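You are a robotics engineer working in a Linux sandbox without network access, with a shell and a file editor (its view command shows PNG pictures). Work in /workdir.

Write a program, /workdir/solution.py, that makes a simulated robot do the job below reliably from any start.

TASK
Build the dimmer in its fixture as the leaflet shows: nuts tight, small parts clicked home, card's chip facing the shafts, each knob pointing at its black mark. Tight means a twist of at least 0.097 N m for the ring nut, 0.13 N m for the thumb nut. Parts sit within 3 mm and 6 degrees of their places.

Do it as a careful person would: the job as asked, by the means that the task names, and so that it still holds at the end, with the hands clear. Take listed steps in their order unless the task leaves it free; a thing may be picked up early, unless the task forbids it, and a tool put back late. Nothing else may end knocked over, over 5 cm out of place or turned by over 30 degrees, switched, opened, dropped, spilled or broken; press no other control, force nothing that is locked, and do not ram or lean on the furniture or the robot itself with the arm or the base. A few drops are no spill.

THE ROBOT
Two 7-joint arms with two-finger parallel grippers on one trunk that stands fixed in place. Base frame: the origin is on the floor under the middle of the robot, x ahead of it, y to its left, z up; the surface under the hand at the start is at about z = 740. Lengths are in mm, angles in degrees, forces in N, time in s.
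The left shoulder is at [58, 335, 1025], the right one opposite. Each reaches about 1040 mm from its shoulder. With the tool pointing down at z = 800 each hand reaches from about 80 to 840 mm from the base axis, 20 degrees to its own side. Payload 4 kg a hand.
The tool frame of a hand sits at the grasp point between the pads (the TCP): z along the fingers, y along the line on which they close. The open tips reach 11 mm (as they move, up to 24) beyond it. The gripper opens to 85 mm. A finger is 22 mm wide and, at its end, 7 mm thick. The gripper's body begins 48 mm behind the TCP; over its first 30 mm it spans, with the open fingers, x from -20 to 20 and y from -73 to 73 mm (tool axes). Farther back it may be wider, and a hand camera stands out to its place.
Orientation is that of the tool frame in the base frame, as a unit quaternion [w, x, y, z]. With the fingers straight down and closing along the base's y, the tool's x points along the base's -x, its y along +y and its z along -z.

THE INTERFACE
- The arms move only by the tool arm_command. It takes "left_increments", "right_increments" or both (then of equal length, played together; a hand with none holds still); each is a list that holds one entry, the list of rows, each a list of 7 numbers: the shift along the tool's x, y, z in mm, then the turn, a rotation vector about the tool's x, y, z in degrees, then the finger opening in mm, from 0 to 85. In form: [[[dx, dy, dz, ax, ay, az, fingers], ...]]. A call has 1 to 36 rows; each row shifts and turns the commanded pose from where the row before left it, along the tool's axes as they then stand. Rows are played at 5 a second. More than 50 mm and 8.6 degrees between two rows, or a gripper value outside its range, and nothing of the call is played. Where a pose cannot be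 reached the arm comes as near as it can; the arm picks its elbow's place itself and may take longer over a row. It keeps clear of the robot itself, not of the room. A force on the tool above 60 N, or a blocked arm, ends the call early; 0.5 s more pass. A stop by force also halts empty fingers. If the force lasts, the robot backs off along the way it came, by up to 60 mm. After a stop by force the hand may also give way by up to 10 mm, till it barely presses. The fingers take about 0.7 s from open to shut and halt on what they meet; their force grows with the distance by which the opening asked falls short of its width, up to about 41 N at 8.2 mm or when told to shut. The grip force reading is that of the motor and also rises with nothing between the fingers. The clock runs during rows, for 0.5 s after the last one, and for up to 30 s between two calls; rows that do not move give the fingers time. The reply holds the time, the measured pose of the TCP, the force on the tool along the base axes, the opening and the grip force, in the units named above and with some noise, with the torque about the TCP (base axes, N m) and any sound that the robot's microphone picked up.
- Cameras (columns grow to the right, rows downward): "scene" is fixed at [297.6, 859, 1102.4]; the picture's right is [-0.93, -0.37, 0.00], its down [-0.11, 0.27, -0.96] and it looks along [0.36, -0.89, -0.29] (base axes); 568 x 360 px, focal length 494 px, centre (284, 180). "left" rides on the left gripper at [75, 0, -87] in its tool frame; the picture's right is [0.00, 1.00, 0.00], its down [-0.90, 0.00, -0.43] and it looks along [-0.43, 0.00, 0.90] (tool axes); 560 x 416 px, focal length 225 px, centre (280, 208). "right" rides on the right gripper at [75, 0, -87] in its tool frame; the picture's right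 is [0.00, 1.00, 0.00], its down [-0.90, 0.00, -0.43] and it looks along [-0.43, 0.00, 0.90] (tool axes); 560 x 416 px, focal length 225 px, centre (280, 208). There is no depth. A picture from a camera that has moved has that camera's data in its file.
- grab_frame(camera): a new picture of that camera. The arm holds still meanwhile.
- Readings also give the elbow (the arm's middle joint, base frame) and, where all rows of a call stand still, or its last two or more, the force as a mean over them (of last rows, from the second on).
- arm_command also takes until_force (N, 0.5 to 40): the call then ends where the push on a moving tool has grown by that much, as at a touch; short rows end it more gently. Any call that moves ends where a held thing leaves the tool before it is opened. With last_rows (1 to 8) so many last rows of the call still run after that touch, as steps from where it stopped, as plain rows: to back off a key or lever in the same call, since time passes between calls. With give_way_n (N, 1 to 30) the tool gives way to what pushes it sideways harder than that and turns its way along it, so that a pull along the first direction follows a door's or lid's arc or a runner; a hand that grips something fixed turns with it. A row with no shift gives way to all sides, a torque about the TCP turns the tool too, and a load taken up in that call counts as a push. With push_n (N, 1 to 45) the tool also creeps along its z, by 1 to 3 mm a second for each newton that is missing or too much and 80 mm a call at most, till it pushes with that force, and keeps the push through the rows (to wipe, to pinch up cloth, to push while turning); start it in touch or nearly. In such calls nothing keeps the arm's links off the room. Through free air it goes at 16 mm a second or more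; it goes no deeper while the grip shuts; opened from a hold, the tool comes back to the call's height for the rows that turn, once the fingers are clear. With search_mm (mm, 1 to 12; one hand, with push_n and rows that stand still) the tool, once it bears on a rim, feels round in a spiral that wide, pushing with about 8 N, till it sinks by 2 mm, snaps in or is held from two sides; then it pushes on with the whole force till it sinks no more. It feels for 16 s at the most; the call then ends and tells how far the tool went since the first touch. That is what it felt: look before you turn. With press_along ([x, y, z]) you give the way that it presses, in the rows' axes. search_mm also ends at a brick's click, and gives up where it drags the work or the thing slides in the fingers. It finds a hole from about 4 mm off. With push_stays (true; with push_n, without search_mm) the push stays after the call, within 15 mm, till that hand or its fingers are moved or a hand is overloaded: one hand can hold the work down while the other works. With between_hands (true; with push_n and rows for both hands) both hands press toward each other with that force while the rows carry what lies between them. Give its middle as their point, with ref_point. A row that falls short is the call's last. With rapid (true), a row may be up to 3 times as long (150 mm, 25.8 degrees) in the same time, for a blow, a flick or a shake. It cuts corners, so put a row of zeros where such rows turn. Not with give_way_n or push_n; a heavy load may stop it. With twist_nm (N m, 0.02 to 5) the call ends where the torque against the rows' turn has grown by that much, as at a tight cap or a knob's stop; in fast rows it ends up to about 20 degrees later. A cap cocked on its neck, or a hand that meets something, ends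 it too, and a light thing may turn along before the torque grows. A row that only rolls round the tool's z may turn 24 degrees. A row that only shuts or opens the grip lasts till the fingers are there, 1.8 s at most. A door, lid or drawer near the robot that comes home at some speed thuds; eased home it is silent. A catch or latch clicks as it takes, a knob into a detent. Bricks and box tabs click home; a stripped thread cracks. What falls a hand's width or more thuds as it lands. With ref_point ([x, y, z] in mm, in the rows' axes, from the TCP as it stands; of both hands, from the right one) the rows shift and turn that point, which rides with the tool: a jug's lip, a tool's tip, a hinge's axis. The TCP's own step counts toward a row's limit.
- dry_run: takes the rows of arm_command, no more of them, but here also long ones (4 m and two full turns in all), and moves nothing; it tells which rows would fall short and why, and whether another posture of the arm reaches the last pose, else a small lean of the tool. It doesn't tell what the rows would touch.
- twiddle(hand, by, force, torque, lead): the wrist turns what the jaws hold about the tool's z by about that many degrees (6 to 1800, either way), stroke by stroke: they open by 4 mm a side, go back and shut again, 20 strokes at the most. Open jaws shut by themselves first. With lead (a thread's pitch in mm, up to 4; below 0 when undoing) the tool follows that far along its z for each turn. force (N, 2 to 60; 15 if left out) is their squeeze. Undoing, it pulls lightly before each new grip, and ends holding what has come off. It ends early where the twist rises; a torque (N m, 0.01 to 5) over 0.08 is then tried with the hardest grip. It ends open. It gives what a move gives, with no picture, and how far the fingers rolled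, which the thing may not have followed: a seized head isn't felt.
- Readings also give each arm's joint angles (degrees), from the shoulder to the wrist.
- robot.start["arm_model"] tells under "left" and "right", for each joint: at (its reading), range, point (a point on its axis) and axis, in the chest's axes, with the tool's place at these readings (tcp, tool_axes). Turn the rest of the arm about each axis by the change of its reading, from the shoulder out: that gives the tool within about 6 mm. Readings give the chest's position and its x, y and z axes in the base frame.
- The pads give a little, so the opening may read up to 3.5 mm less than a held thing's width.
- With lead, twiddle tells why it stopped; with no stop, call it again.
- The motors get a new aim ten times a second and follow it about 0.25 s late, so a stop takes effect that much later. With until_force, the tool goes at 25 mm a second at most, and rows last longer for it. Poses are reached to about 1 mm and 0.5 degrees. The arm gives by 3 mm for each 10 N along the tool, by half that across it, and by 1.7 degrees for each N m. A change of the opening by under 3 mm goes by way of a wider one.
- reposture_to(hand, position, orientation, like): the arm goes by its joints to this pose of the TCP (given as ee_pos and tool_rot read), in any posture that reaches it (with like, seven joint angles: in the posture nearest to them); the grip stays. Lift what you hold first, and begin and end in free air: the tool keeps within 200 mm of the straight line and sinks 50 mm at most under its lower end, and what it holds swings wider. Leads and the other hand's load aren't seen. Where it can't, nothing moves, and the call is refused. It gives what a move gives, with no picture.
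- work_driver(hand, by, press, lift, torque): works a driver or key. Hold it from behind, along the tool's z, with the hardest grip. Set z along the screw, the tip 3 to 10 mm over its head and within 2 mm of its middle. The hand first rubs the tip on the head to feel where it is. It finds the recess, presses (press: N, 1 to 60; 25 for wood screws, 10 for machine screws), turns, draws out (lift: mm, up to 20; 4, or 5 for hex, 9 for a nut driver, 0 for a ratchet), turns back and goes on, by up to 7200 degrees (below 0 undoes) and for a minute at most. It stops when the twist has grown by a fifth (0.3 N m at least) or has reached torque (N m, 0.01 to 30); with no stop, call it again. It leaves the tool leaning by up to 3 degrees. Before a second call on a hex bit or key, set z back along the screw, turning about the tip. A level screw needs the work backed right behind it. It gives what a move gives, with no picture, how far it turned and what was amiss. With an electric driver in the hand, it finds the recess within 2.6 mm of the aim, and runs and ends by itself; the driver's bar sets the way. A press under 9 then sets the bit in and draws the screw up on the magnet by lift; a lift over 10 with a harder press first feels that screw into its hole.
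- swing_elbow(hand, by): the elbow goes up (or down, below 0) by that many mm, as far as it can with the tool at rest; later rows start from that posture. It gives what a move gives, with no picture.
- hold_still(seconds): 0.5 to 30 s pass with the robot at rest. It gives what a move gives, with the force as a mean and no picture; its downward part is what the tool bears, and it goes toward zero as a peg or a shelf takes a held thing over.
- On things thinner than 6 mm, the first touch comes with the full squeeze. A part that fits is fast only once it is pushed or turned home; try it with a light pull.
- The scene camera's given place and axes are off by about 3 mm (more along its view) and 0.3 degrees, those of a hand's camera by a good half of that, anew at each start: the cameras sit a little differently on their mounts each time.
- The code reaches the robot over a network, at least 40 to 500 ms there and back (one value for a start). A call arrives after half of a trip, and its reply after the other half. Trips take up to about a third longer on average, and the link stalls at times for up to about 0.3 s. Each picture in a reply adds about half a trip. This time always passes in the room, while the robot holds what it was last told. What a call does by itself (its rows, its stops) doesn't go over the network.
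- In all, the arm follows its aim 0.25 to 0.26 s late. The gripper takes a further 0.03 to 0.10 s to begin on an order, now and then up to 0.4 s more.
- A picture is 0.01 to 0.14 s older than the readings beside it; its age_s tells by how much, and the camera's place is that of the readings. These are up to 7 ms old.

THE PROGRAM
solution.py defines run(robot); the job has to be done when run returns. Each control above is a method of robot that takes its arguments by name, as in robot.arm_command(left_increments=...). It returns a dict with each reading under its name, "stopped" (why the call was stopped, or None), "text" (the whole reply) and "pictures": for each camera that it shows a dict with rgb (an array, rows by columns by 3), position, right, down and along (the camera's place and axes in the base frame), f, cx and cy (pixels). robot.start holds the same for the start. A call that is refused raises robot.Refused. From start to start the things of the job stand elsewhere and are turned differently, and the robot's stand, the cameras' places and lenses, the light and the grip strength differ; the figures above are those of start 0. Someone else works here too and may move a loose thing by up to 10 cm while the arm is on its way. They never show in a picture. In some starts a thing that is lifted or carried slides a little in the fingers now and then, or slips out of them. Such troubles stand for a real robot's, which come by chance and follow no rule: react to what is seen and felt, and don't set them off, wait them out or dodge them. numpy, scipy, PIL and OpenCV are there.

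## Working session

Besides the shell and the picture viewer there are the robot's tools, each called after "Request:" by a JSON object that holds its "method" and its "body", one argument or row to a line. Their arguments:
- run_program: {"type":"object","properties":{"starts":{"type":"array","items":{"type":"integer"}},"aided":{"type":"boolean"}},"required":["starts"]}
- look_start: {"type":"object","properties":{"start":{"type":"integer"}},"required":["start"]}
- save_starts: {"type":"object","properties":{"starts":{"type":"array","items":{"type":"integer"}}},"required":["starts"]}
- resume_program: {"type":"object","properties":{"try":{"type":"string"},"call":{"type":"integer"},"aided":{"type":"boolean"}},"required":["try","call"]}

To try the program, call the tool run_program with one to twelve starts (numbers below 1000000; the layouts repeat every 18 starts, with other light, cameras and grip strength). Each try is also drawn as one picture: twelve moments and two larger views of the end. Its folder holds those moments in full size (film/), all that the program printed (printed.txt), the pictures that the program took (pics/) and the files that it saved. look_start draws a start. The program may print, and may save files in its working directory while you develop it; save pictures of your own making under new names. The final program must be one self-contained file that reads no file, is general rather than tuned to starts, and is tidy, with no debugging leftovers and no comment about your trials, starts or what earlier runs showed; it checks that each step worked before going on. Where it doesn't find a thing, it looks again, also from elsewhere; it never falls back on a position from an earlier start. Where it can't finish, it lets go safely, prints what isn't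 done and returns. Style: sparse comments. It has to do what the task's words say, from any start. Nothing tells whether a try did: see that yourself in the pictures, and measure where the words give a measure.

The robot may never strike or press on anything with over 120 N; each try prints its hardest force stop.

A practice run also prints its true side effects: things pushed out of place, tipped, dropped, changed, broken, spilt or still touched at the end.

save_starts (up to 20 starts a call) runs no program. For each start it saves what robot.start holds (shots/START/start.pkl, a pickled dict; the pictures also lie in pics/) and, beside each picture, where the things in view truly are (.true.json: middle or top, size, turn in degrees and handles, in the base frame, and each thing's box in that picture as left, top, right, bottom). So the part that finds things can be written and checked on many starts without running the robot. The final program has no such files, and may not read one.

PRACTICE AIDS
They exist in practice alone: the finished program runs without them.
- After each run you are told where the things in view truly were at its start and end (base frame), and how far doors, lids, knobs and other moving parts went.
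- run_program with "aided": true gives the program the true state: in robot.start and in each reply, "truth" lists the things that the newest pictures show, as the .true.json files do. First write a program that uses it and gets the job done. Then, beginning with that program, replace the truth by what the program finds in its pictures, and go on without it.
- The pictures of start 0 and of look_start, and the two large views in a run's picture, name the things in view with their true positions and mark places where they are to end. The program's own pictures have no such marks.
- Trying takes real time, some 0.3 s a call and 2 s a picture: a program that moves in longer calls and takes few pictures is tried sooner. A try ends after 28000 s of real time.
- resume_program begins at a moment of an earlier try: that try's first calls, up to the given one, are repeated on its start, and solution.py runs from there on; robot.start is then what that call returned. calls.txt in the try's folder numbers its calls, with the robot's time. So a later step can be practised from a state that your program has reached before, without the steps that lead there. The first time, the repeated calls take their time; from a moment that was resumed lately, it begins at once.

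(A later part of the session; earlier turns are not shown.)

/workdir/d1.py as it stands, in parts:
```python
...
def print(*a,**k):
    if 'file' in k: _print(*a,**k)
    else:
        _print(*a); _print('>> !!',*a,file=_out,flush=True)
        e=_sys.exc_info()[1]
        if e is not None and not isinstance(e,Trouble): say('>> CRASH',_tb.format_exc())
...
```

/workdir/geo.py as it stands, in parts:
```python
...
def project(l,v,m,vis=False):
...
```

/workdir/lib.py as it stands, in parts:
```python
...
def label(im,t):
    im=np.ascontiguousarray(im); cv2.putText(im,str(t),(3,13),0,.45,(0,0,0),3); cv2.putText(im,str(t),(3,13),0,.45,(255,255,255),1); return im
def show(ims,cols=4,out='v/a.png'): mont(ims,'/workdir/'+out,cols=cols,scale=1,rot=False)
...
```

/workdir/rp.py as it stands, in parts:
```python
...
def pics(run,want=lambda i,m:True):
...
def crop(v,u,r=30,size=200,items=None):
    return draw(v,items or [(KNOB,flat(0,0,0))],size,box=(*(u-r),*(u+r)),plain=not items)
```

```bash
cd /workdir && cat d1.py m23.py m24.py rp.py lib.py t54.py t55.py ed.py; cat st.sh lg.sh raw.sh
```

```text
import traceback as _tb, sys as _sys
_STARTS=[[526.8,242.2,1015.7],[432.0,157.5,1065.4],[521.7,151.5,1026.2],[489.4,236.3,1033.3],[504.6,201.8,1012.1],[508.2,192.6,1049.0],[425.1,632.6,1044.0],[474.8,264.2,1067.3],[478.9,256.8,1081.9],[429.9,162.4,1075.6],[442.1,126.4,1050.9],[489.4,236.1,1051.0],[470.6,271.4,1080.8],[486.9,241.4,1034.9],[466.1,279.4,1067.6],[516.3,169.4,1030.0],[515.1,173.5,993.0],[498.4,216.3,1058.8]]
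MODES={}
_mode={}
_truth=[None]
_seen={}
def _tname(n): return n.replace(' lamp','').replace('blue relay','relay').replace('dimmer ','').replace('red driver ','').replace('ceramic ','')
def _cmp(kind,T):
    c=apply(T,(kind.shape.bounds[0]+kind.shape.bounds[1])/2)
    L=[t for t in _truth[0] or [] if _tname(t['name'])==kind.name]
    if not L: return ''
    t=min(L,key=lambda t:np.linalg.norm(c-t['centre']))
    y=wrap(t['yaw']+(-135 if kind.shape is KNOB else 90)-heading(T[:3,0]))
    return f" TRUE d={np.round(t['centre']-c,1)} yaw={y if kind.period or kind.shape is KNOB else 0:.0f} tilt={t.get('tilt')}"
def _wrap(cls,name,after=None,before=None):
    f=getattr(cls,name)
    def g(*a,**k):
        t0=_tm.process_time(); b=before(*a,**k) if before else None
        r=f(*a,**k)
        if after: after(r,b,_tm.process_time()-t0,*a,**k)
        return r
    setattr(cls,name,g)
def _look2(self):
    r=self.robot.grab_frame(camera=self.name); _truth[0]=r.get('truth'); _seen.update({_tname(t['name']):[u for u in _truth[0] if u['name']==t['name']] for t in _truth[0] or []}); picture=r['pictures'][self.name]
    self.eye.mounts = self.eye.mounts[-14:] + [inv(self.now) @ camera_pose(picture)]
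    v=View(self.eye, picture, self.width); self.last=v
    _pk.dump(('meta',dict(arm=self.name,errors=self.eye.errors,mount=self.eye.mount,width=self.width,fixture=self.fixture,now=self.now,load=self.load and (self.load.kind.name,self.load.pose),
        built=[(t.kind.name,t.pose) for t in _job[0].built],loose=[(t.kind.name,t.pose,t.score) for t in _job[0].loose],caller=[f.name for f in _tb.extract_stack() if f.name not in ('g','_look2','<listcomp>','<genexpr>')][-3:]),None),self.robot.file); self.robot.file.flush()
    return v
Arm.look=_look2
_job=[None]
def _th(t): return (t.kind.name,*map(int,t.at[:2]),int(t.score*100))+((f'fall{t.fall}',) if t.fall else ())
def _pl(p): return f'cost={p.cost:.1f}'+(f' {p.arm.name} w={p.grip.width:.1f} lean={between(p.grip.tool[:3,2],-Z):.0f}' if p.arm else ' NONE')+(' then '+_pl(p.then) if p.then else '')
_wrap(Job,'calibrate',lambda r,b,dt,j,a,T: say('>> cal',a.name,r,six(a.fixture),a.eye.errors))
_wrap(Job,'survey',lambda r,b,dt,j,w: say('>> survey',w.name,f'{dt:.0f}s',[_th(t) for t in j.loose]))
_wrap(Job,'fallen',lambda r,b,dt,j,k,v,n: say('>> fallen',k.name,f'{dt:.0f}s',[str(_th(t))+_cmp(k,t.pose) for t in r]))
_wrap(Job,'look_closely',lambda r,b,dt,j,a,t: say('>> hover',a.name,t.kind.name,f'{dt:.1f}s',None if r is None else f'{six(inv(t.pose)@r.pose)[[0,1,2,5]]} s={r.score:.2f} fall={r.fall}'+_cmp(t.kind,r.pose)))
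_wrap(Job,'plan_stop',lambda r,b,dt,j,t,g: say('>> STOP plan',f'{dt:.0f}s',_pl(r),r.arm and six(r.goal)))
_wrap(Job,'approach',before=lambda j,p,t: say('>> plan',_th(t),_pl(p)))
_wrap(Job,'grasp',lambda r,b,dt,j,a,t,g,*w: say('>> grasp',a.name,t.kind.name,t.at,f'w={a.width} g={a.reply[a.name+"_grasp_force"]} yaw={a.split(t.pose@g.tool)[1]:.0f} stretch={a.stretch(t.pose@g.tool):.0f}'))
_wrap(Job,'see_load',lambda r,b,dt,j,a: say('>> inhand',a.load.pose[:3,3]-b[:3,3],rotvec(a.load.pose@inv(b)),'sup %.2f %d'%support(a.load.kind.shape,a.last.tool@a.load.pose,[a.last]),_cmp(a.load.kind,a.last.tool@a.load.pose)),lambda j,a:a.load.pose.copy())
_wrap(Job,'insert',lambda r,b,dt,j,a,s,T: say('>> insert',s.name,j.heard(*CLICKS),(a.now@a.load.pose)[:3,3]-T[:3,3],f"{a.reply['t']-b:.0f}s"),lambda j,a,*x:a.reply['t'])
_wrap(Job,'press_home',lambda r,b,dt,j,s: say('>> press_home',s.name,r))
_wrap(Job,'shows_part',lambda r,b,dt,j: say('>> shows',r,_cmp(j.built[-1].kind,j.arms[0].fixture@j.built[-1].pose)))
_wrap(Job,'screw_down',lambda r,b,dt,j,s: say('>> screwed',s.name,j.rolled))
_wrap(Job,'hand_over',before=lambda j,p: say('>> HANDOVER',six(p.goal)))
_wrap(Job,'put_down',before=lambda j,a,T,*f: say('>> put_down',a.name,a.load.kind.name,six(T)))
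_wrap(Job,'check_pointer',lambda r,b,dt,j,s: say('>> aimed',_cmp(s.kind,j.frame@j.built[-1].pose)))
_wrap(Job,'do',before=lambda j,s: say('>> ====',s.name,'t=',max(a.reply['t'] for a in j.arms),'call',j.robot.n,_tm.strftime('%H:%M:%S'),f'cpu={_tm.process_time():.0f}'))
_rng=np.random.default_rng(5)
def _drop(r,b,dt,j,a,t,g):
    d=_mode.get('drop',{})
    key=[k for k in d if k in t.kind.name]
    if key:
        tilt,high=d.pop(key[0]); say('>> DROP',t.kind.name,tilt,high)
        tip=apply(a.aim,Z*20); ax=a.aim[:3,1]*np.sign(cross(a.aim[:3,1],-Z)@unit(tip-a.shoulder))
        T=pose(tip+Z*high,rot(ax*tilt))@pose(-tip)@a.aim
        a.go(shifted(a.aim,Z*high),T,speed=15,rest=2); a.grip(a.width+14); a.go(shifted(a.aim,Z*40),rest=3); a.go(pose(a.aim[:3,3],rot(-ax*tilt)@a.aim[:3,:3]),fingers=0,rest=4); j.check_grip(a)
_wrap(Job,'take',_drop)
def _fall(j,a,s,seat):
    L=_mode.get('fall',{}).get(s.name)
    if L:
        dx,dy,yaw,low=L.pop(0); say('>> FALL',s.name,dx,dy,yaw,low)
        tool=shifted(turned(seat,[yaw])[0],(dx,dy,0))@inv(a.load.pose); j.travel(a,tool)
        if low: a.go(shifted(a.aim,-Z*low),speed=5,until_force=4)
        a.grip(a.width+14); a.grip(0); j.check_grip(a); raise Trouble('dev: fell')
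_wrap(Job,'insert',before=_fall)
def _slip(j,a,s,seat):
    how=_mode.get('slip',{}).pop(s.name,None)
    if not how: return
    tool=seat@inv(a.load.pose); o=j.other(a)
    if apart(o.now,j.station(o,*PARK))>40: j.travel_alone(o,j.station(o,*PARK))
    if how=='hover':
        j.travel(a,tool); a.go(a.eased(shifted(tool,Z*(s.rim+9+_rng.uniform(0,12)))),speed=5); a.grip(a.width+8)
    else:
        way=j.route(a,tool); rows=a.rows(way,speed=21); lift=np.array([T[2,3]-a.aim[2,3]+12 for T in a.path(way,21)[1:]])
        k=int(np.argmax(lift>min(58,lift.max()-3)))
        if how=='over': k=int(_rng.integers(min(k+2,len(rows)-1),len(rows)))
        rows=[list(r) for r in rows[:k+3]]
        for r in rows[k:]: r[6]=a.width+8
        a.play(rows)
    a.grip(0); say('>> SLIP',s.name,how,(a.at-j.middle).round(),a.width); j.check_grip(a); raise Trouble('dev: fell')
_wrap(Job,'insert',before=_slip)
_wrap(Job,'large_part',lambda r,b,dt,j,k,v,w: w and say('>> large',k.name,f'{dt:.0f}s',[f'{six(t.pose)} s={t.score:.2f}'+_cmp(k,t.pose) for t in r]))
def _tip(j,thing):
    here,spots,best=j.obstacles(thing),list(j.free_spots(Thing(thing.kind,thing.ground@thing.kind.rests[1],fall=1)))[:32],Plan()
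    end=pose(R=rot(Y*(80 if thing.rest[2,2]<.9 else 75)))@(thing.kind.rests[1+thing.kind.falls.index(SIDE)] if thing.fall else thing.rest); end=shifted(end,Z*(7-apply(end,thing.kind.shape.skin)[:,2].min()))
    for T in [thing.pose] if thing.fall else turned(thing.pose,range(0,360,thing.kind.period or 45)):
        plan=choose(j.arms,corner_grips(thing) if thing.lies or not thing.fall else on_floor(thing,grips(AXIS,17.4,3,1,(0,180),45)),T,[s@end for s in spots],here,here)
        if plan.cost<best.cost: best,thing.pose=plan,T
    say('>> DEV tip',_th(thing),_pl(best))
    seen=j.approach(best,thing)
    if seen is None: return
    if not seen.fall: seen.pose=flat(*seen.at,heading(thing.pose[:3,0]))
    j.take(best.arm,seen,best.grip); j.put_down(best.arm,best.goal); return 1
def _invert(j,kind,goals):
    key=[k for k in _mode.get('invert',[]) if k in kind.name]
    if not key: return
    _mode['invert'].remove(key[0]); n=0; at=None
    try:
        for _ in range(6):
            if not j.candidates(kind): j.survey(kind)
            thing=min(j.candidates(kind),key=lambda t:apart(t.pose,goals[0] if at is None else at))
            if thing.inverted or n==(1 if 'side' in _mode and key[0] in _mode['side'] else 2): break
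            if kind.shape is KNOB and not thing.fall: thing.pose=flat(*thing.at,0); _a=j.approach; j.approach=lambda p,t:(j.travel(p.arm,p.arm.eased(shifted(t.pose@p.grip.tool,Z*45)),45),j.look_closely(p.arm,t))[1]
            if _tip(j,thing): n+=1; at=j.loose[-1].pose
            j.__dict__.pop('approach',None)
    except Exception: say('>> DEV failed',_tb.format_exc()[-300:]); j.__dict__.pop('approach',None)
    j.back_off(); j.lying=[]; say('>> DEV done')
    if at is not None: _near[0]=at
_near=[None]
_cand=Job.candidates
def _cand2(j,kind):
    c=_cand(j,kind)
    return ([t for t in c if apart(t.pose,_near[0])<40] or c) if _near[0] is not None else c
Job.candidates=_cand2
_wrap(Job,'fetch',lambda *a:_near.__setitem__(0,None),_invert)
_wrap(Job,'plan_tipping',lambda r,b,dt,j,t: say('>> TIP plan',f'{dt:.0f}s',_pl(r),r.arm and six(r.goal)))
_wrap(Arm,'go_home',lambda r,b,dt,a: say('>> HOME',a.name,a.joints))
_init=Job.__init__
def _init2(s,r): _init(s,r); _job[0]=s
Job.__init__=_init2
_print=print
def print(*a,**k):
    if 'file' in k: _print(*a,**k)
    else:
        _print(*a); _print('>> !!',*a,file=_out,flush=True)
        e=_sys.exc_info()[1]
        if e is not None and not isinstance(e,Trouble): say('>> CRASH',_tb.format_exc())
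_run=run
def run(robot):
    global _rng
    n=int(np.argmin(np.linalg.norm(np.array(_STARTS)-robot.start['left_ee_pos'],axis=1))); _mode.update(MODES.get(n,{})); _rng=np.random.default_rng(n+_mode.get('seed',0)); say('>> layout',n,_mode)
    if 'skip' in _mode: STEPS[:]=[s for s in STEPS if not any(w in s.name for w in _mode['skip'])]
    if 'loose' in _mode: Job.screw_down=lambda j,s:None
    if 'misaim' in _mode:
        def wrong(r,b,dt,j,a,t,g):
            if t.kind.shape is KNOB: a.load.pose=a.load.pose@flat(0,0,0,-_mode['misaim'].pop())
        _wrap(Job,'take',wrong)
    if 'drop' in _mode or 'invert' in _mode or 'fall' in _mode or 'slip' in _mode:
        def persist(j,name,action,*args):
            for attempt in range(5):
                j.wary=attempt>0
                try:
                    if attempt: j.back_off()
                    return action(*args)
                except (Trouble,j.robot.Refused) as trouble: say('>> !!',name,trouble)
                except Exception: say('>> CRASH',_tb.format_exc())
            say('>> !! SKIPPED',name,[(t['centre'],t.get('tilt')) for t in _seen.get(args[0].kind.name,[])])
            if args[0].kind.large: raise Trouble('large')
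            j.back_off()
            if j.placed: j.placed=False
            else: STEPS.remove(args[0])
        Job.persist=persist
    try: _run(Recorder(robot))
    except Exception: say('>> CRASH',_tb.format_exc())
    say('>> END',_tm.strftime('%H:%M:%S'),f'cpu={_tm.process_time():.0f}')
import random as _r
_r.seed(3)
def _camp(i):
    cols=list(CHANNELS); _r.shuffle(cols)
    hows=['ramp','over','hover']
    names=['relay','card','fuse']
    if i%2:
        skip=['knob',cols[2]+' channel',cols[3]+' channel',cols[0]+' lens',cols[1]+' lens','right thumb']
        names+=['board','cover','left thumb nut']+[f'ring nut of the {c} channel' for c in cols[:2]]+[c+' lens' for c in cols[2:]]
    else:
        skip=['channel',cols[0]+' lens',cols[1]+' lens',cols[2]+' lens',cols[3]+' knob','left thumb']
        names+=['right thumb nut',cols[3]+' lens']+[c+' knob' for c in cols[:3]]
    slip={n:hows[(i//2+k)%3] for k,n in enumerate(names)}
    for n in ('board','cover'):
        if slip.get(n)=='over': slip[n]='hover'
    return {'skip':skip,'loose':1,'slip':slip}
MODES={n:_camp(i) for i,n in enumerate([0,1,2,3,4,5,6,7,8,9,11,12])}
_N=['cover','nut','lens','knob']
def _c(fuse,card=None,relay=None,seed=0): return {'skip':_N+(['relay'] if relay=='no' else []),'seed':seed,'slip':{k:v for k,v in (('fuse',fuse),('card',card),('relay',relay)) if v and v!='no'}}
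MODES={0:_c('ramp',None,'ramp'),1:_c('ramp','ramp','no'),2:_c('ramp',None,'no'),3:_c('ramp',None,'no'),4:_c('ramp','ramp','no'),5:_c('over'),6:_c('hover'),7:_c('ramp','ramp','no'),8:_c('ramp',None,'no'),9:_c('ramp',None,'no'),11:_c('over'),12:_c('over','ramp','no')}
_run2=run
def run(robot):
    _do=Job.do
    def do(j,step):
        try: _do(j,step)
        except Trouble as t:
            a=[a for a in j.arms if a.load]
            if not a: raise
            a=a[0]; p=np.array([*a.at[:2],j.middle[2]]); say('>> LOST',step.name,p); loose=j.loose; j.back_off(); j.loose=loose
            list(j.look_round(a,p,110))
            if step.kind is fuse_kind:
                for st in STATIONS[:2]:
                    j.both_to(st); [x.look() for x in j.arms]
            L=_seen.get(step.kind.name); say('>> TRUTH',L)
            if L: list(j.look_round(a,np.array(L[0]['centre']),75))
            j.built.append(Thing(step.kind,flat(0,0,-100)))
    Job.do=do
    _run2(robot)
from lib import *
KN={k.name:k for k in (fixture_kind,tray_kind,cover_kind,board_kind,card_kind,fuse_kind,*SMALL)}
def tname(n): return n.replace(' lamp','').replace('blue relay','relay').replace('dimmer ','').replace('red driver ','').replace('ceramic ','')
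def calls(run):
    f=open(f'/workdir/runs/{run}/calls.pkl','rb')
    while 1:
        try: yield pickle.load(f)
        except (EOFError,pickle.UnpicklingError): return
def pics(run,want=lambda i,m:True):
    i=-1; n=-1
    for name,kw,r in calls(run):
        if name=='meta':
            if want(i,kw):
                p=dict(last['pictures'][kw['arm']]); p['rgb']=cv2.imdecode(p['rgb'],1)[...,::-1]
                e=Eye.__new__(Eye); e.mounts=[kw['mount']]; e.errors=kw['errors']
                v=View(e,p,kw['width']); v.i=i; v.n=n; v.meta=kw; v.truth=last.get('truth') or []; v.F=kw['fixture']; v.caller=kw['caller']; v.run=run
                if v.F is not None:
                    v.built=[Thing(KN[k],v.F@T) for k,T in kw['built']]; v.loose=[Thing(KN[k],T,s) for k,T,s in kw['loose']]
                    v.large=v.built+[t for t in v.loose if t.kind.shape.radius>50]
                v.load=kw['load'] and Thing(KN[kw['load'][0]],v.tool@kw['load'][1])
                yield v
        else:
            n+=1
            if name=='grab_frame': i+=1; last=r
def true(v,kind,near):
    L=[t for t in v.truth if tname(t['name'])==kind.name]
    return min(L,key=lambda t:np.linalg.norm(near-t['centre']),default=None)
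PAL=np.array([(255,0,255),(255,255,255),(0,0,0),(90,90,90),(0,0,255),(0,128,255),(0,255,255),(0,200,0),(255,0,0),(200,150,100)],np.uint8)
def labs(v,u,r=30,size=200):
    x,y=np.maximum(np.asarray(u).astype(int)-r,0); return cv2.resize(PAL[v.labels[y:y+2*r,x:x+2*r]],(size,size),interpolation=0)
def crop(v,u,r=30,size=200,items=None):
    return draw(v,items or [(KNOB,flat(0,0,0))],size,box=(*(u-r),*(u+r)),plain=not items)
"""dev: loads src into one namespace + drawing"""
import glob,pickle,os,sys,time
for _f in sorted(glob.glob('/workdir/src/[a-y]*.py')): exec(compile(open(_f).read(),_f,'exec'))
from mont import mont
np.set_printoptions(precision=2,suppress=True,linewidth=160)
def draw(view,items,size=420,pad=12,box=None,others=(),plain=False):
    V=[view.visible(s,T,others) for s,T in items]
    u=np.vstack([v[1] for v in V]); n=np.vstack([v[2] for v in V])
    if box is None:
        uu=u if len(u) else np.vstack([view.project(apply(T,s.points)) for s,T in items])
        lo=uu.min(0)-pad; hi=uu.max(0)+pad
    else: lo,hi=np.array(box[:2],float),np.array(box[2:],float)
    s=size/max(hi-lo); W,H=((hi-lo)*s).astype(int)
    im=cv2.warpAffine(np.ascontiguousarray(view.rgb[...,::-1]),np.array([[s,0,-lo[0]*s],[0,s,-lo[1]*s]]),(int(W),int(H)),flags=cv2.INTER_CUBIC)
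    if not plain:
      for a,b in zip((u-lo)*s,n[:,::-1]*(1,-1)): cv2.line(im,tuple(((a-1.5*b)*8).astype(int)),tuple(((a+1.5*b)*8).astype(int)),(255,0,255),1,cv2.LINE_AA,3)
    return im
def label(im,t):
    im=np.ascontiguousarray(im); cv2.putText(im,str(t),(3,13),0,.45,(0,0,0),3); cv2.putText(im,str(t),(3,13),0,.45,(255,255,255),1); return im
def show(ims,cols=4,out='v/a.png'): mont(ims,'/workdir/'+out,cols=cols,scale=1,rot=False)
def six(T): return np.concatenate([T[:3,3],rotvec(T)])
from rp import *
import sys,types
def job_at(run,nbuilt):
    start=next(calls(run))[2]; j=Job(types.SimpleNamespace(start=start)); V=[]
    for v in pics(run,lambda i,m:m['fixture'] is not None):
        for a in j.arms:
            if a.name==v.meta['arm']: a.fixture=v.F
        if 'survey' in v.caller and len(V)<4: V.append(v)
        if len(v.built)>=nbuilt and len(V)>=4: break
    j.middle=v.F[:3,3]; j.views=V; j.built=[Thing(KN[k],T) for k,T in v.meta['built']]; j.loose=v.loose
    return j
if __name__=='__main__':
  rng=np.random.default_rng(1)
  for run in sys.argv[1:]:
    j=job_at(run,7); print(run,j.middle)
    for kind,fall in [(ring_kind,2),(ring_kind,2),(ring_kind,1),(ring_kind,1),(ring_kind,1),(thumb_kind,3),(relay_kind,3),(lens_kinds['red'],2),(knob_kinds['red'],2)]:
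        while 1:
            G=flat(*j.middle+(rng.uniform(-150,80),rng.uniform(-250,250),0),rng.uniform(0,360))
            if clearance(G[None,:3,3]+Z*3,j.obstacles(),20)>12: break
        th=Thing(kind,G@kind.rests[fall],fall=fall); t0=time.time(); p=j.plan_tipping(th); s=f'{kind.name} {fall} at {(G[:2,3]-j.middle[:2]).round()} {time.time()-t0:.1f}s cost {p.cost:.1f}'
        if p.arm:
            a,b=th.pose@p.grip.tool,p.goal@p.grip.tool; low=apply(b,gripper(round(p.grip.width)).skin)[:,2].min()-j.middle[2]
            s+=f' {p.arm.name} lean {between(a[:3,2],-Z):.0f}->{between(b[:3,2],-Z):.0f} drop {7-low:.1f} to {(p.goal[:2,3]-j.middle[:2]).round()} wrist {np.round(p.arm.wrist_angles(a)[:2])} {np.round(p.arm.wrist_angles(b)[:2])} rest {kind.at_rest(p.goal,0).fall}'
        print('  ',s)
from rp import *
import sys
ims=[]
for run in sys.argv[2:]:
    for v in pics(run,lambda i,m:m['caller'][-1] in('look_closely','look_round') and not m['load']):
        L=[t for t in v.truth if sys.argv[1] in t['name'] and 60<t.get('tilt',0)<200 and np.linalg.norm(np.array(t['centre'][:2])-v.tool[:2,3])<60]
        if L: ims.append(label(crop(v,v.project(np.array(L[0]['centre'])),26,150),f"{v.i} t{L[0]['tilt']}"))
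print(len(ims)); show(ims[:50],10)
def sub(p, old, new, n=1):
    p='/workdir/'+p; s=open(p).read(); assert s.count(old)==n,(p,old,s.count(old)); open(p,'w').write(s.replace(old,new))
def span(p, a, b, new):
    p='/workdir/'+p; s=open(p).read(); assert s.count(a)==1,(a,s.count(a)); i=s.index(a); j=s.index(b,i+1) if b else len(s); open(p,'w').write(s[:i]+new+s[j:])
A,B,C,D,E,F=['src/'+n+'.py' for n in 'a_core b_shapes c_vision d_plan e_find f_job'.split()]
#!/bin/bash
# st.sh RUN STEP N [all]: log lines of a step from its forced slip on
sed -n "/^>> SLIP.*$2/,/SKIPPED.*$2/p" runs/$1/out.txt | grep -E "${4:-^>>|STOP}" | grep -v -E "^>> (survey|====)" | sed -e 's/^>> //' -e 's/  */ /g' -e 's/, / /g' -e 's/\[ /[/g' -e 's/until_force/uf/' -e "s/['\"]//g" | uniq | head -$3 | cut -c1-150
#!/bin/bash
# lg.sh RUN [pattern]
grep -h -E "^>>|^Trace|^  File|Error" /workdir/runs/$1/out.txt | grep -E "${2:-.}" | sed -e 's/^>> //' -e 's/  */ /g' -e 's/\[ /[/g' -e 's/ \]/]/g' | cut -c1-${3:-220}
#!/bin/bash
# raw.sh RUN FROM TO [width]
sed -n "/$2/,/$3/p" /workdir/runs/$1/out.txt | sed -e 's/press_along=\[[^]]*\]//' -e 's/  */ /g' -e 's/, / /g' -e 's/\[ /[/g' -e 's/it sank and bears again or is held from two sides/sank/' -e 's/tool went since the first touch://' -e 's/until_force/uf/' -e 's/ gra camera=[a-z]*//' | grep -v "^>> survey" | cut -c1-${4:-170}
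```

```bash
cd /workdir && ls -la runs/024_start*/ | head -60; grep -v '^   #' runs/024_start3/out.txt | cut -c1-260 | head -60; echo ======; grep -v '^   #' runs/024_start6/out.txt | cut -c1-260 | head -40
```

```text
runs/024_start0/:
total 15480
drwxr-xr-x   4 agent agent     4096 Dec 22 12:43 .
drwxr-xr-x 109 agent agent     4096 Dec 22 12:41 ..
-rw-r--r--   1 agent agent 14245131 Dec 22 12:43 calls.pkl
-rw-r--r--   1 agent agent     2647 Jan  1  1970 calls.txt
drwxr-xr-x   2 agent agent     4096 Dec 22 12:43 film
-rw-r--r--   1 agent agent  1461824 Jan  1  1970 film.png
-rw-r--r--   1 agent agent     9986 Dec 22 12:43 out.txt
drwxr-xr-x   2 agent agent     4096 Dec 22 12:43 pics
-rw-r--r--   1 agent agent        0 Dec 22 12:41 printed.txt
-rw-r--r--   1 agent agent   107651 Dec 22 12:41 solution.py

runs/024_start1/:
total 14000
drwxr-xr-x   4 agent agent     4096 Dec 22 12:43 .
drwxr-xr-x 109 agent agent     4096 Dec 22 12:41 ..
-rw-r--r--   1 agent agent 12668983 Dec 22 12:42 calls.pkl
-rw-r--r--   1 agent agent     2170 Jan  1  1970 calls.txt
drwxr-xr-x   2 agent agent     4096 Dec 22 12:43 film
-rw-r--r--   1 agent agent  1523228 Jan  1  1970 film.png
-rw-r--r--   1 agent agent     8008 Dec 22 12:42 out.txt
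drwxr-xr-x   2 agent agent     4096 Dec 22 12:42 pics
-rw-r--r--   1 agent agent        0 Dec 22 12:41 printed.txt
-rw-r--r--   1 agent agent   107651 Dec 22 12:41 solution.py

runs/024_start11/:
total 14816
drwxr-xr-x   4 agent agent     4096 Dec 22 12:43 .
drwxr-xr-x 109 agent agent     4096 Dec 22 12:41 ..
-rw-r--r--   1 agent agent 13521103 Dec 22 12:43 calls.pkl
-rw-r--r--   1 agent agent     3003 Jan  1  1970 calls.txt
drwxr-xr-x   2 agent agent     4096 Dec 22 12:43 film
-rw-r--r--   1 agent agent  1499893 Jan  1  1970 film.png
-rw-r--r--   1 agent agent    11926 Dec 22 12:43 out.txt
drwxr-xr-x   2 agent agent     4096 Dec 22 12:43 pics
-rw-r--r--   1 agent agent        0 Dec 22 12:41 printed.txt
-rw-r--r--   1 agent agent   107651 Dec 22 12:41 solution.py

runs/024_start12/:
total 14392
drwxr-xr-x   4 agent agent     4096 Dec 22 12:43 .
drwxr-xr-x 109 agent agent     4096 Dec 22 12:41 ..
-rw-r--r--   1 agent agent 13066872 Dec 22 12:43 calls.pkl
-rw-r--r--   1 agent agent     2223 Jan  1  1970 calls.txt
drwxr-xr-x   2 agent agent     4096 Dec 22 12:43 film
-rw-r--r--   1 agent agent  1520790 Jan  1  1970 film.png
-rw-r--r--   1 agent agent     8222 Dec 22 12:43 out.txt
drwxr-xr-x   2 agent agent     4096 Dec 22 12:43 pics
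-rw-r--r--   1 agent agent        0 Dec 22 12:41 printed.txt
-rw-r--r--   1 agent agent   107651 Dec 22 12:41 solution.py

runs/024_start2/:
total 12792
drwxr-xr-x   4 agent agent     4096 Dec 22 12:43 .
drwxr-xr-x 109 agent agent     4096 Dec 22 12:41 ..
-rw-r--r--   1 agent agent 11509833 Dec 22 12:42 calls.pkl
-rw-r--r--   1 agent agent     2106 Jan  1  1970 calls.txt
drwxr-xr-x   2 agent agent     4096 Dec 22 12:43 film
-rw-r--r--   1 agent agent  1439058 Jan  1  1970 film.png
>> layout 3 {'skip': ['cover', 'nut', 'lens', 'knob', 'relay'], 'seed': 0, 'slip': {'fuse': 'ramp'}}
>> cal left True [739.92  -9.72 740.16  -0.02   0.02   0.04] [ 1.21 -0.43  0.75 -0.21  0.25  0.26  0.29]
>> cal right True [740.92 -10.15 739.61  -0.04  -0.01   0.17] [-0.64 -0.68  2.23  0.06 -0.05 -0.01  0.24]
>> ==== board t= 45.5 call 18 12:41:58 cpu=2
>> survey board 2s [('tray', 741, -280, 83), ('cover', 898, -92, 78), ('board', 878, 247, 78), ('ring nut', 682, 231, 100), ('ring nut', 725, 282, 100), ('thumb nut', 628, 227, 95), ('thumb nut', 606, 164, 95), ('ring nut', 584, 109, 95), ('ring nut', 710, 344
>> plan ('board', 878, 247, 78) cost=6.3 left w=16.5 lean=20
>> hover left board 0.1s [ 0.49 -0.29 -0.   -0.02] s=0.74 fall=0 TRUE d=[-0.  -0.6 -0.4] yaw=-0 tilt=0
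>> grasp left board [879.02 247.58 739.89] w=17.0 g=24.1 yaw=145 stretch=709
>> inhand [-0.66  0.08  1.44] [-0.1   0.79  0.27] sup 0.67 170  TRUE d=[ 0.1 -1.2  2. ] yaw=0 tilt=0
>> insert board False [-0.09 -0.89 -0.83] 14s
>> ==== card t= 94.9 call 41 12:42:22 cpu=4
>> plan ('card', 766, -235, 100) cost=11.4 right w=3.6 lean=20
>> hover right card 0.1s [-0.12  0.02 -0.   -0.07] s=1.00 fall=0 TRUE d=[-1.  -0.  -0.4] yaw=-0 tilt=0
>> grasp right card [ 766.01 -234.99  743.89] w=3.7 g=19.7 yaw=270 stretch=707
>> inhand [0. 0. 0.] [0. 0. 0.] sup 0.38 29  TRUE d=[-0.8  0.4  0.3] yaw=1 tilt=1
>> insert card False [ 3.33  0.33 -1.33] 22s
>> press_home card False
>> shows True  TRUE d=[ 1.9 -0.2 -3.7] yaw=-0 tilt=69
>> !! card the card did not click home
>> ==== card t= 157.8 call 69 12:42:49 cpu=5
>> press_home card False
>> shows True  TRUE d=[ 1.9 -0.2 -3.7] yaw=-0 tilt=69
>> !! card the card did not click home
>> ==== card t= 172.4 call 78 12:42:54 cpu=5
>> press_home card False
>> shows True  TRUE d=[ 1.9 -0.2 -3.7] yaw=-0 tilt=69
>> !! card the card did not click home
>> ==== card t= 185.5 call 86 12:42:59 cpu=5
>> press_home card False
>> shows True  TRUE d=[ 1.9 -0.2 -3.7] yaw=-0 tilt=69
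>> !! card the card did not click home
>> ==== card t= 203.0 call 97 12:43:05 cpu=5
>> press_home card False
>> shows True  TRUE d=[ 1.9 -0.2 -3.7] yaw=-0 tilt=69
>> !! card the card did not click home
>> !! SKIPPED card [([754.0, -10.0, 768.0], 69)]
>> ==== fuse t= 218.0 call 106 12:43:10 cpu=5
>> survey fuse 2s [('tray', 741, -280, 79), ('cover', 898, -93, 77), ('ring nut', 682, 231, 100), ('ring nut', 725, 282, 100), ('thumb nut', 628, 227, 95), ('thumb nut', 606, 164, 95), ('ring nut', 584, 108, 95), ('ring nut', 710, 344, 95), ('yellow knob', 784
>> plan ('fuse', 765, -324, 100) cost=11.6 right w=32.0 lean=5
>> hover right fuse 0.1s [-0.54 -0.18 -0.   -0.12] s=1.00 fall=0 TRUE d=[-1.4  0.1 -0.2] yaw=-0 tilt=9
>> grasp right fuse [ 765.41 -325.15  755.19] w=32.1 g=23.2 yaw=180 stretch=679
>> SLIP fuse ramp [  14. -106.  107.] 0.1
>> LOST fuse [ 754.9  -116.2   739.89]
>> TRUTH [{'name': 'ceramic fuse', 'centre': [775.0, -171.0, 743.0], 'size': [32.0, 6.0, 6.0], 'yaw': -130.0, 'tilt': 146, 'foot_top_z': [739.0, 748.0]}]
>> END 12:43:41 cpu=8
======
>> layout 6 {'skip': ['cover', 'nut', 'lens', 'knob'], 'seed': 0, 'slip': {'fuse': 'hover'}}
>> cal left True [690.23 -60.75 739.68  -0.01   0.01   0.08] [ 0.2  -0.65 -1.31 -0.14 -0.02 -0.15  0.59]
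>> cal right True [689.11 -60.32 739.55  -0.07   0.     0.23] [-0.79  0.53  2.18 -0.01  0.11 -0.    0.45]
>> ==== board t= 60.1 call 19 12:42:04 cpu=2
>> survey board 2s [('tray', 689, -330, 77), ('cover', 815, -149, 68), ('board', 838, 82, 70), ('ring nut', 732, 210, 100), ('thumb nut', 584, 76, 95), ('ring nut', 587, 13, 95), ('ring nut', 537, 150, 95), ('ring nut', 725, 249, 95), ('green lens', 570, -285,
>> plan ('board', 838, 82, 70) cost=6.1 left w=16.5 lean=15
>> hover left board 0.2s [ 0.22 -0.76 -0.    0.04] s=0.68 fall=0 TRUE d=[-0.4  0.4 -0.1] yaw=-0 tilt=0
>> grasp left board [839.4   81.65 739.61] w=16.8 g=44.7 yaw=153 stretch=718
>> inhand [-0.19 -0.05  1.02] [ 0.04  0.22 -0.15] sup 0.67 180  TRUE d=[-0.4  0.9  1.2] yaw=-0 tilt=0
>> insert board False [-0.27  0.1  -1.51] 17s
>> ==== relay t= 117.1 call 42 12:42:30 cpu=4
>> plan ('relay', 612, -238, 92) cost=1.7 right w=19.0 lean=0
>> hover right relay 0.2s [-1.1  -0.03 -0.    5.25] s=0.95 fall=0 TRUE d=[ 0.7 -0.5  0.4] yaw=179 tilt=0
>> grasp right relay [ 611.31 -237.45  739.61] w=18.6 g=45.0 yaw=150 stretch=562
>> inhand [-0.12  0.    3.34] [ 0.  0. -0.] sup 0.76 26  TRUE d=[1.9 0.2 1.6] yaw=180 tilt=0
>> insert relay True [ 0.59  0.45 -1.32] 17s
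>> shows True  TRUE d=[ 0.3  1.1 -0.2] yaw=-180 tilt=0
>> ==== card t= 159.0 call 59 12:42:48 cpu=5
>> plan ('card', 714, -285, 100) cost=2.7 right w=3.6 lean=0
>> hover right card 0.2s [ 0.02  0.02 -0.    0.13] s=1.00 fall=0 TRUE d=[ 0.6  0.1 -0.1] yaw=-0 tilt=0
>> grasp right card [ 714.44 -285.09  743.61] w=3.3 g=40.6 yaw=270 stretch=658
>> LOST card [ 709.   -199.1   739.61]
>> TRUTH [{'name': 'red driver card', 'centre': [698.0, -211.0, 744.0], 'size': [24.0, 4.0, 19.0], 'yaw': -26.0, 'tilt': 103, 'foot_top_z': [739.0, 749.0]}]
>> ==== fuse t= 211.9 call 81 12:43:07 cpu=5
>> plan ('fuse', 714, -375, 100) cost=9.7 right w=32.0 lean=0
>> hover right fuse 0.1s [-1.07 -0.34  0.   -0.21] s=1.00 fall=0 TRUE d=[1.5 0.4 0.1] yaw=-0 tilt=9
>> grasp right fuse [ 713.46 -375.45  754.91] w=31.8 g=45.0 yaw=180 stretch=658
>> SLIP fuse hover [ 12. -41.  72.] 0.1
>> LOST fuse [ 702.   -101.4   739.61]
>> TRUTH [{'name': 'ceramic fuse', 'centre': [702.0, -102.0, 773.0], 'size': [32.0, 6.0, 6.0], 'yaw': -90.0, 'tilt': 14, 'foot_top_z': [768.0, 777.0]}]
>> END 12:43:37 cpu=6
```

```bash
cd /workdir && ./raw.sh 024_start3 "==== card t= 94.9" "==== card t= 157.8" 260
```

```text
>> ==== card t= 94.9 call 41 12:42:22 cpu=4
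>> plan ('card' 766 -235 100) cost=11.4 right w=3.6 lean=20
 #42 arm l22 t=100.0 [618.0 390.2 899.0] F[-0.4 0.7 -0.7] w22.0 g0.2
 #43 arm r19 t=105.0 [765.1 -234.7 823.4] F[0.0 0.3 -0.5] w27.5 g0.0
 #44 pic15
>> hover right card 0.1s [-0.12 0.02 -0. -0.07] s=1.00 fall=0 TRUE d=[-1. -0. -0.4] yaw=-0 tilt=0
 #45 arm r10 uf=6 t=107.8 [764.5 -238.5 793.4] F[0.0 -1.0 0.4] w12.9 g0.0
 #46 arm r6 uf=5 t=109.7 [765.9 -237.5 783.4] F[-0.3 0.6 -1.4] w12.9 g0.0
 #47 arm r4 uf=5 t=111.1 [765.9 -237.4 782.1] F[-0.5 -1.7 0.9] w12.9 g0.1
 #48 arm r2 t=112.3 [764.4 -237.1 782.5] F[-2.0 1.0 1.4] w3.7 g19.7
>> grasp right card [766.01 -234.99 743.89] w=3.7 g=19.7 yaw=270 stretch=707
 #49 arm r3 t=113.4 [765.0 -238.0 795.1] F[0.2 -0.3 -0.8] w3.7 g19.7
 #50 arm r20 t=118.0 [754.7 -11.5 860.1] F[0.3 0.4 0.3] w3.7 g19.4
 #51 arm r13 uf=5 t=121.2 [753.1 -13.7 814.6] F[0.5 0.1 0.6] w3.7 g19.4
 #52 pic16
>> inhand [0. 0. 0.] [0. 0. 0.] sup 0.38 29 TRUE d=[-0.8 0.4 0.3] yaw=1 tilt=1
 #53 arm r6 t=123.1 [752.6 -13.3 808.1] F[0.6 -0.5 -0.2] w3.7 g20.0
 #54 arm r4 t=124.5 [752.7 -12.3 807.3] F[0.0 0.0 -0.3] w3.7 g19.8
 #55 arm r4 t=125.8 [753.9 -12.7 808.7] F[-0.7 -0.4 0.5] w3.7 g19.8
 #56 arm r8 uf=4 t=127.5 [754.1 -12.6 805.7] F[0.1 -0.3 1.5] w3.7 g19.2 STOP row 6: force [line]
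 #57 arm r3 push_n=14 search_mm=2.5 t=135.2 [756.3 -12.0 798.9] F[0.0 1.0 2.3] w3.7 g20.3 STOP row 3: sank [meas] | the right  [2.1 0.2 -6.2]
>> insert card False [3.33 0.33 -1.33] 22s
 #58 arm r2 t=136.1 [757.0 -12.2 798.4] F[-0.5 0.2 -0.1] w8.1 g0.0
 #59 arm r8 t=138.3 [754.8 -12.9 842.9] F[-0.3 0.2 0.4] w8.1 g0.1
 #60 arm r18 t=142.5 [752.6 -11.8 849.9] F[0.2 0.1 0.9] w0.1 g19.4
 #61 arm r11 uf=5 t=145.2 [753.5 -10.9 815.8] F[0.5 -0.2 -0.3] w0.1 g19.4
 #62 arm r4 uf=5 t=146.6 [750.4 -12.2 815.5] F[0.2 0.2 0.0] w0.1 g19.4
 #63 arm r4 uf=5 t=148.0 [750.4 -11.1 814.4] F[-0.1 -0.8 -0.6] w0.1 g19.0
 #64 arm r10 uf=3 t=150.5 [751.3 -10.9 803.7] F[-0.2 -0.7 1.1] w0.1 g19.0 STOP row 10: force [line]
 #65 arm r9 uf=14 t=152.8 [753.1 -11.2 802.8] F[0.2 0.0 10.1] w0.1 g14.0
 #66 arm r2 t=154.0 [751.0 -11.7 803.4] F[-0.2 0.6 2.9] w0.1 g19.5
 #67 arm r9 t=156.4 [749.7 -11.8 850.7] F[0.2 -0.2 0.9] w0.1 g19.9
 #68 arm r2 t=157.8 [749.6 -11.8 850.6] F[0.0 0.4 0.4] w40.1 g0.0
>> press_home card False
 #69 pic17
>> shows True TRUE d=[1.9 -0.2 -3.7] yaw=-0 tilt=69
>> !! card the card did not click home
>> ==== card t= 157.8 call 69 12:42:49 cpu=5
```

```bash
cd /workdir && for r in runs/0{16,18,19,20,21,22,23,24}_start*; do n=$(basename $r); [ -f $r/out.txt ] && grep -E "^>> (plan \('card|insert card|grasp .* card)" $r/out.txt | head -3 | sed -e 's/^>> //' -e 's/  */ /g' | awk -v n=$n '{s=s" | "$0} END{print n s}' | sed -e "s/plan ('card', //" -e 's/grasp right card \[[^]]*\]//' -e 's/insert card//' | cut -c1-170; done
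```

```text
016_start1
016_start10
016_start11
016_start16
016_start2
016_start3
016_start4
016_start5
016_start6
016_start7
016_start8
016_start9
018_start1 | 665, -234, 100) cost=1.8 right w=3.6 lean=0 |  w=3.4 g=18.9 yaw=270 stretch=615 |  True [ 0.21 0.84 -0.26] 14s
018_start3 | 766, -234, 100) cost=10.2 right w=3.6 lean=20 |  w=3.5 g=20.2 yaw=270 stretch=707 |  True [-0.9 -0.32 -0.11] 17s
018_start5 | 714, -234, 100) cost=4.5 right w=3.6 lean=0 |  w=3.5 g=33.5 yaw=270 stretch=663 |  True [ 0.03 -0.2 -0.16] 13s
018_start7 | 665, -185, 100) cost=3.0 right w=3.6 lean=0 |  w=3.4 g=34.2 yaw=270 stretch=625 |  True [0.14 0.35 0.24] 13s
019_start0 | 664, -234, 100) cost=2.7 right w=3.6 lean=0 |  w=3.6 g=36.3 yaw=270 stretch=615 | plan ('card', 653, -272, 77, 'fall1') cost=47.9 right w=19.0 lean=90
019_start12 | 615, -185, 100) cost=2.7 right w=3.6 lean=0 |  w=3.5 g=36.2 yaw=270 stretch=577 |  True [-0.14 0.36 0.39] 17s
019_start13 | 563, -184, 100) cost=2.7 right w=3.6 lean=0 |  w=3.6 g=28.3 yaw=270 stretch=527 | plan ('card', 600, -173, 63, 'fall1') cost=7.7 right w=19.0 lean=90
019_start2 | 665, -285, 100) cost=2.7 right w=3.6 lean=0 |  w=3.8 g=16.9 yaw=270 stretch=610 |  True [-0.41 -0.05 0.01] 16s
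019_start7 | 665, -185, 100) cost=2.7 right w=3.6 lean=0 |  w=3.7 g=34.9 yaw=270 stretch=625 |  True [ 0.11 0.42 -0.09] 17s
019_start9 | 616, -234, 100) cost=2.7 right w=3.6 lean=0 |  w=3.5 g=30.9 yaw=270 stretch=567 | plan ('card', 612, -177, 74, 'fall1') cost=5.2 right w=19.0 lean=90
020_start0 | 664, -234, 100) cost=2.7 right w=3.6 lean=0 |  w=3.4 g=36.6 yaw=270 stretch=615 | plan ('card', 623, -257, 93, 'fall1') cost=43.9 right w=24.0 lean=90
020_start1 | 665, -234, 100) cost=2.7 right w=3.6 lean=0 |  w=3.3 g=18.8 yaw=270 stretch=615 |  True [-0.65 -0.1 -0.04] 12s
020_start10 | 665, -285, 100) cost=2.7 right w=3.6 lean=0 |  w=3.4 g=34.7 yaw=270 stretch=610 |  True [-0.22 0.51 -0.16] 18s
020_start13 | 564, -184, 100) cost=2.7 right w=3.6 lean=0 |  w=3.5 g=28.5 yaw=270 stretch=527 | plan ('card', 611, -134, 93, 'fall1') cost=7.9 right w=24.0 lean=90 then c
020_start16 | 613, -284, 100) cost=2.7 right w=3.6 lean=0 |  w=3.7 g=19.4 yaw=270 stretch=559 |  True [ 0.5 0.4 -0.5] 19s
020_start2 | 665, -285, 100) cost=2.7 right w=3.6 lean=0 |  w=3.5 g=16.8 yaw=270 stretch=610 |  True [ 0.38 -0.19 0.05] 14s
020_start3 | 766, -234, 100) cost=11.5 right w=3.6 lean=20 |  w=3.4 g=19.8 yaw=270 stretch=707 |  True [-1.71 -1.08 -0.01] 18s
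020_start4 | 715, -235, 100) cost=3.5 right w=3.6 lean=0 |  w=3.5 g=21.7 yaw=270 stretch=664 |  True [-0.96 0.1 -0.09] 13s
020_start6 | 714, -285, 100) cost=2.7 right w=3.6 lean=0 |  w=3.7 g=40.3 yaw=270 stretch=658 |  True [ 0.28 0.23 -0.58] 17s
020_start7 | 665, -185, 100) cost=2.7 right w=3.6 lean=0 |  w=3.5 g=34.6 yaw=270 stretch=625 |  True [-0.34 -0.25 -0.23] 13s
020_start8 | 665, -183, 100) cost=2.7 right w=3.6 lean=0 |  w=3.6 g=30.1 yaw=270 stretch=625 |  True [-0.03 -0.26 -0.42] 17s
020_start9 | 616, -235, 100) cost=2.7 right w=3.6 lean=0 |  w=3.6 g=31.1 yaw=270 stretch=566 | plan ('card', 666, -233, 111, 'fall2') cost=7.3 right w=24.0 lean=90 then c
021_start0
021_start11 | 715, -185, 100) cost=6.4 right w=3.6 lean=10 |  w=3.5 g=36.9 yaw=270 stretch=663 |  True [-0.52 -0.06 -0.24] 15s
021_start12 | 615, -184, 100) cost=2.7 right w=3.6 lean=0 |  w=3.7 g=36.3 yaw=270 stretch=577 |  True [-0.95 0.39 -0.17] 19s
021_start13 | 564, -184, 100) cost=2.7 right w=3.6 lean=0 |  w=3.4 g=28.4 yaw=270 stretch=527 |  True [ 0.71 0.24 -0.17] 12s
021_start14 | 665, -185, 100) cost=2.7 right w=3.6 lean=0 |  w=3.6 g=22.2 yaw=270 stretch=625 |  True [-0.24 -0.08 0.15] 16s
021_start16 | 613, -284, 100) cost=2.7 right w=3.6 lean=0 |  w=3.6 g=19.8 yaw=270 stretch=558 |  True [ 0.34 0.36 -0.28] 14s
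021_start17
021_start3
021_start4 | 715, -235, 100) cost=3.5 right w=3.6 lean=0 |  w=3.8 g=21.7 yaw=270 stretch=664 |  True [-0.32 -0.03 -0.13] 16s
021_start5 | 714, -234, 100) cost=3.3 right w=3.6 lean=0 |  w=3.4 g=33.8 yaw=270 stretch=663 |  True [ 0.74 -0.25 -0.04] 13s
021_start7
021_start9
022_start0
022_start1 | 665, -234, 100) cost=2.7 right w=3.6 lean=0 |  w=3.9 g=18.9 yaw=270 stretch=615 |  True [-0.07 0.26 0.04] 12s
022_start10 | 665, -285, 100) cost=2.7 right w=3.6 lean=0 |  w=3.5 g=34.4 yaw=270 stretch=610 |  True [-0.09 0.45 -0.49] 17s
022_start13
022_start15 | 615, -334, 100) cost=2.7 right w=3.6 lean=0 |  w=3.5 g=31.0 yaw=270 stretch=558 |  True [-0.27 -0.1 0.23] 14s
022_start17 | 664, -185, 100) cost=2.7 right w=3.6 lean=0 |  w=3.8 g=36.7 yaw=270 stretch=624 |  True [0.39 0.51 4.01] 12s
022_start2 | 665, -285, 100) cost=2.7 right w=3.6 lean=0 |  w=3.6 g=17.7 yaw=270 stretch=610 |  True [-0.21 0.65 -0.11] 17s
022_start3
022_start6
022_start7
022_start8
022_start9
023_start0 | 664, -234, 100) cost=2.7 right w=3.6 lean=0 |  w=3.4 g=36.5 yaw=270 stretch=615 | plan ('card', 571, -1, 55, 'fall2') cost=55.7 right w=19.0 lean=90
023_start1 | 665, -234, 100) cost=2.7 right w=3.6 lean=0 |  w=3.8 g=18.8 yaw=270 stretch=615 | plan ('card', 660, -203, 115, 'fall2') cost=45.9 right w=24.0 lean=100
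023_start11 | 715, -184, 100) cost=6.4 right w=3.6 lean=10 |  w=3.3 g=36.2 yaw=270 stretch=663 | plan ('card', 694, -171, 81, 'fall1') cost=48.0 right w=19.0 lean=90
023_start12 | 616, -184, 100) cost=2.7 right w=3.6 lean=0 |  w=3.8 g=36.5 yaw=270 stretch=577 | plan ('card', 615, -184, 100) cost=2.7 right w=3.6 lean=0
023_start2 | 665, -285, 100) cost=2.7 right w=3.6 lean=0 |  w=3.7 g=16.5 yaw=270 stretch=610 | plan ('card', 652, -59, 61) cost=8.8 right w=3.6 lean=0
023_start3 | 766, -235, 100) cost=11.3 right w=3.6 lean=20 |  w=3.7 g=19.4 yaw=270 stretch=707 | plan ('card', 766, -234, 100) cost=11.3 right w=3.6 lean=20
023_start4 | 715, -235, 100) cost=3.5 right w=3.6 lean=0 |  w=3.8 g=22.1 yaw=270 stretch=664 | plan ('card', 695, -108, 70, 'fall2') cost=51.8 right w=24.0 lean=85
023_start5 | 713, -234, 100) cost=3.3 right w=3.6 lean=0 |  w=3.6 g=33.7 yaw=270 stretch=663 | plan ('card', 742, -245, 87, 'fall1') cost=55.6 right w=19.0 lean=90
023_start6 | 714, -285, 100) cost=2.7 right w=3.6 lean=0 |  w=3.6 g=40.2 yaw=270 stretch=658 | plan ('card', 671, -401, 105, 'fall2') cost=43.8 right w=24.0 lean=90
023_start7 | 665, -185, 100) cost=2.7 right w=3.6 lean=0 |  w=3.5 g=34.7 yaw=270 stretch=625 | plan ('card', 665, -185, 100) cost=2.7 right w=3.6 lean=0
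023_start8 | 665, -183, 100) cost=2.7 right w=3.6 lean=0 |  w=3.8 g=30.0 yaw=270 stretch=625 | plan ('card', 651, 40, 61) cost=7.6 right w=3.6 lean=0
023_start9 | 615, -234, 100) cost=2.7 right w=3.6 lean=0 |  w=3.8 g=30.8 yaw=270 stretch=567 | plan ('card', 601, -8, 51) cost=10.4 right w=3.6 lean=0
024_start0 | 664, -234, 100) cost=2.7 right w=3.6 lean=0 |  w=3.7 g=36.7 yaw=270 stretch=615 |  True [ 0.09 -0.18 -0.45] 15s
024_start1 | 665, -234, 100) cost=2.7 right w=3.6 lean=0 |  w=3.5 g=18.8 yaw=270 stretch=615
024_start11 | 715, -185, 100) cost=6.4 right w=3.6 lean=10 |  w=3.8 g=36.9 yaw=270 stretch=664 |  True [-0.02 -0.12 -0.45] 12s
024_start12 | 615, -184, 100) cost=2.7 right w=3.6 lean=0 |  w=3.6 g=36.7 yaw=270 stretch=577
024_start2 | 665, -285, 100) cost=2.7 right w=3.6 lean=0 |  w=3.8 g=16.4 yaw=270 stretch=610 |  True [ 0.01 -0.02 0.75] 14s
024_start3 | 766, -235, 100) cost=11.4 right w=3.6 lean=20 |  w=3.7 g=19.7 yaw=270 stretch=707 |  False [ 3.33 0.33 -1.33] 22s
024_start4 | 715, -235, 100) cost=3.5 right w=3.6 lean=0 |  w=3.6 g=21.8 yaw=270 stretch=664
024_start5 | 714, -234, 100) cost=3.4 right w=3.6 lean=0 |  w=3.5 g=33.6 yaw=270 stretch=663 |  True [ 0.78 -0.43 -0.59] 12s
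024_start6 | 714, -285, 100) cost=2.7 right w=3.6 lean=0 |  w=3.3 g=40.6 yaw=270 stretch=658
024_start7 | 665, -185, 100) cost=2.7 right w=3.6 lean=0 |  w=3.6 g=34.2 yaw=270 stretch=625
024_start8 | 665, -183, 100) cost=2.7 right w=3.6 lean=0 |  w=4.0 g=29.2 yaw=270 stretch=625 |  True [-0.39 -0.11 -0.37] 19s
024_start9 | 616, -235, 100) cost=2.7 right w=3.6 lean=0 |  w=3.6 g=30.8 yaw=270 stretch=566 |  True [-2.25 0.57 -1.13] 21s
```

```bash
cd /workdir && cat > t70.py <<'E'
from rp import *
ims=[]
for v in pics('024_start3',lambda i,m:i in (16,17,18,21)):
    L=[t for t in v.truth if 'card' in t['name']]
    print(v.i,L)
    ims.append(label(crop(v,v.project(np.array(L[0]['centre'])),50,380),v.i))
show(ims,4)
E
python t70.py; ./raw.sh 024_start9 "==== card" "==== fuse" 200 | tail -16
```

```text
16 [{'name': 'red driver card', 'centre': [753.0, -11.0, 786.0], 'size': [24.0, 4.0, 19.0], 'yaw': -89.0, 'tilt': 1, 'foot_top_z': [776.0, 796.0]}]
17 [{'name': 'red driver card', 'centre': [754.0, -10.0, 768.0], 'size': [24.0, 4.0, 19.0], 'yaw': -90.0, 'tilt': 69, 'foot_top_z': [763.0, 773.0]}]
18 [{'name': 'red driver card', 'centre': [754.0, -10.0, 768.0], 'size': [24.0, 4.0, 19.0], 'yaw': -90.0, 'tilt': 69, 'foot_top_z': [763.0, 773.0]}]
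21 [{'name': 'red driver card', 'centre': [754.0, -10.0, 768.0], 'size': [24.0, 4.0, 19.0], 'yaw': -90.0, 'tilt': 69, 'foot_top_z': [763.0, 773.0]}]
 #52 arm r4 uf=5 t=124.7 [603.4 -10.1 811.2] F[0.3 0.2 0.6] w3.6 g30.0
 #53 pic16
>> inhand [0. 0. 0.] [0. 0. 0.] sup 0.62 37 TRUE d=[-1. -0.4 0.7] yaw=0 tilt=0
 #54 arm r6 t=126.6 [602.8 -9.9 804.8] F[0.7 0.4 0.0] w3.6 g30.6
 #55 arm r4 t=128.0 [603.5 -10.8 804.6] F[-0.3 0.0 -0.6] w3.6 g30.3
 #56 arm r4 t=129.4 [603.5 -10.8 804.6] F[0.1 -0.1 -1.3] w3.6 g30.4
 #57 arm r8 uf=4 t=131.2 [603.6 -10.2 801.2] F[0.0 -0.6 0.0] w3.6 g30.9 STOP row 6: force [line]
 #58 arm r3 push_n=14 search_mm=2.5 t=137.1 [600.9 -9.4 795.2] F[-0.4 0.0 0.2] w3.6 g30.7 STOP row 3: sank [meas] | the right  [-3.1 0.6 -5.4] | heard: snap
>> insert card True [-2.25 0.57 -1.13] 21s
 #59 arm r2 t=138.3 [600.9 -9.4 795.2] F[-0.6 0.3 -0.2] w7.9 g0.0
 #60 arm r8 t=140.5 [601.0 -9.5 839.6] F[0.5 0.3 -0.3] w7.9 g0.0
 #61 pic17
 #62 arm r13 t=143.8 [583.7 -22.2 851.8] F[0.5 -0.8 0.1] w85.4 g0.1
 #63 pic18
>> shows True TRUE d=[-1.8 0.1 0.1] yaw=-0 tilt=0
>> ==== fuse t= 143.8 call 63 12:42:45 cpu=5
```

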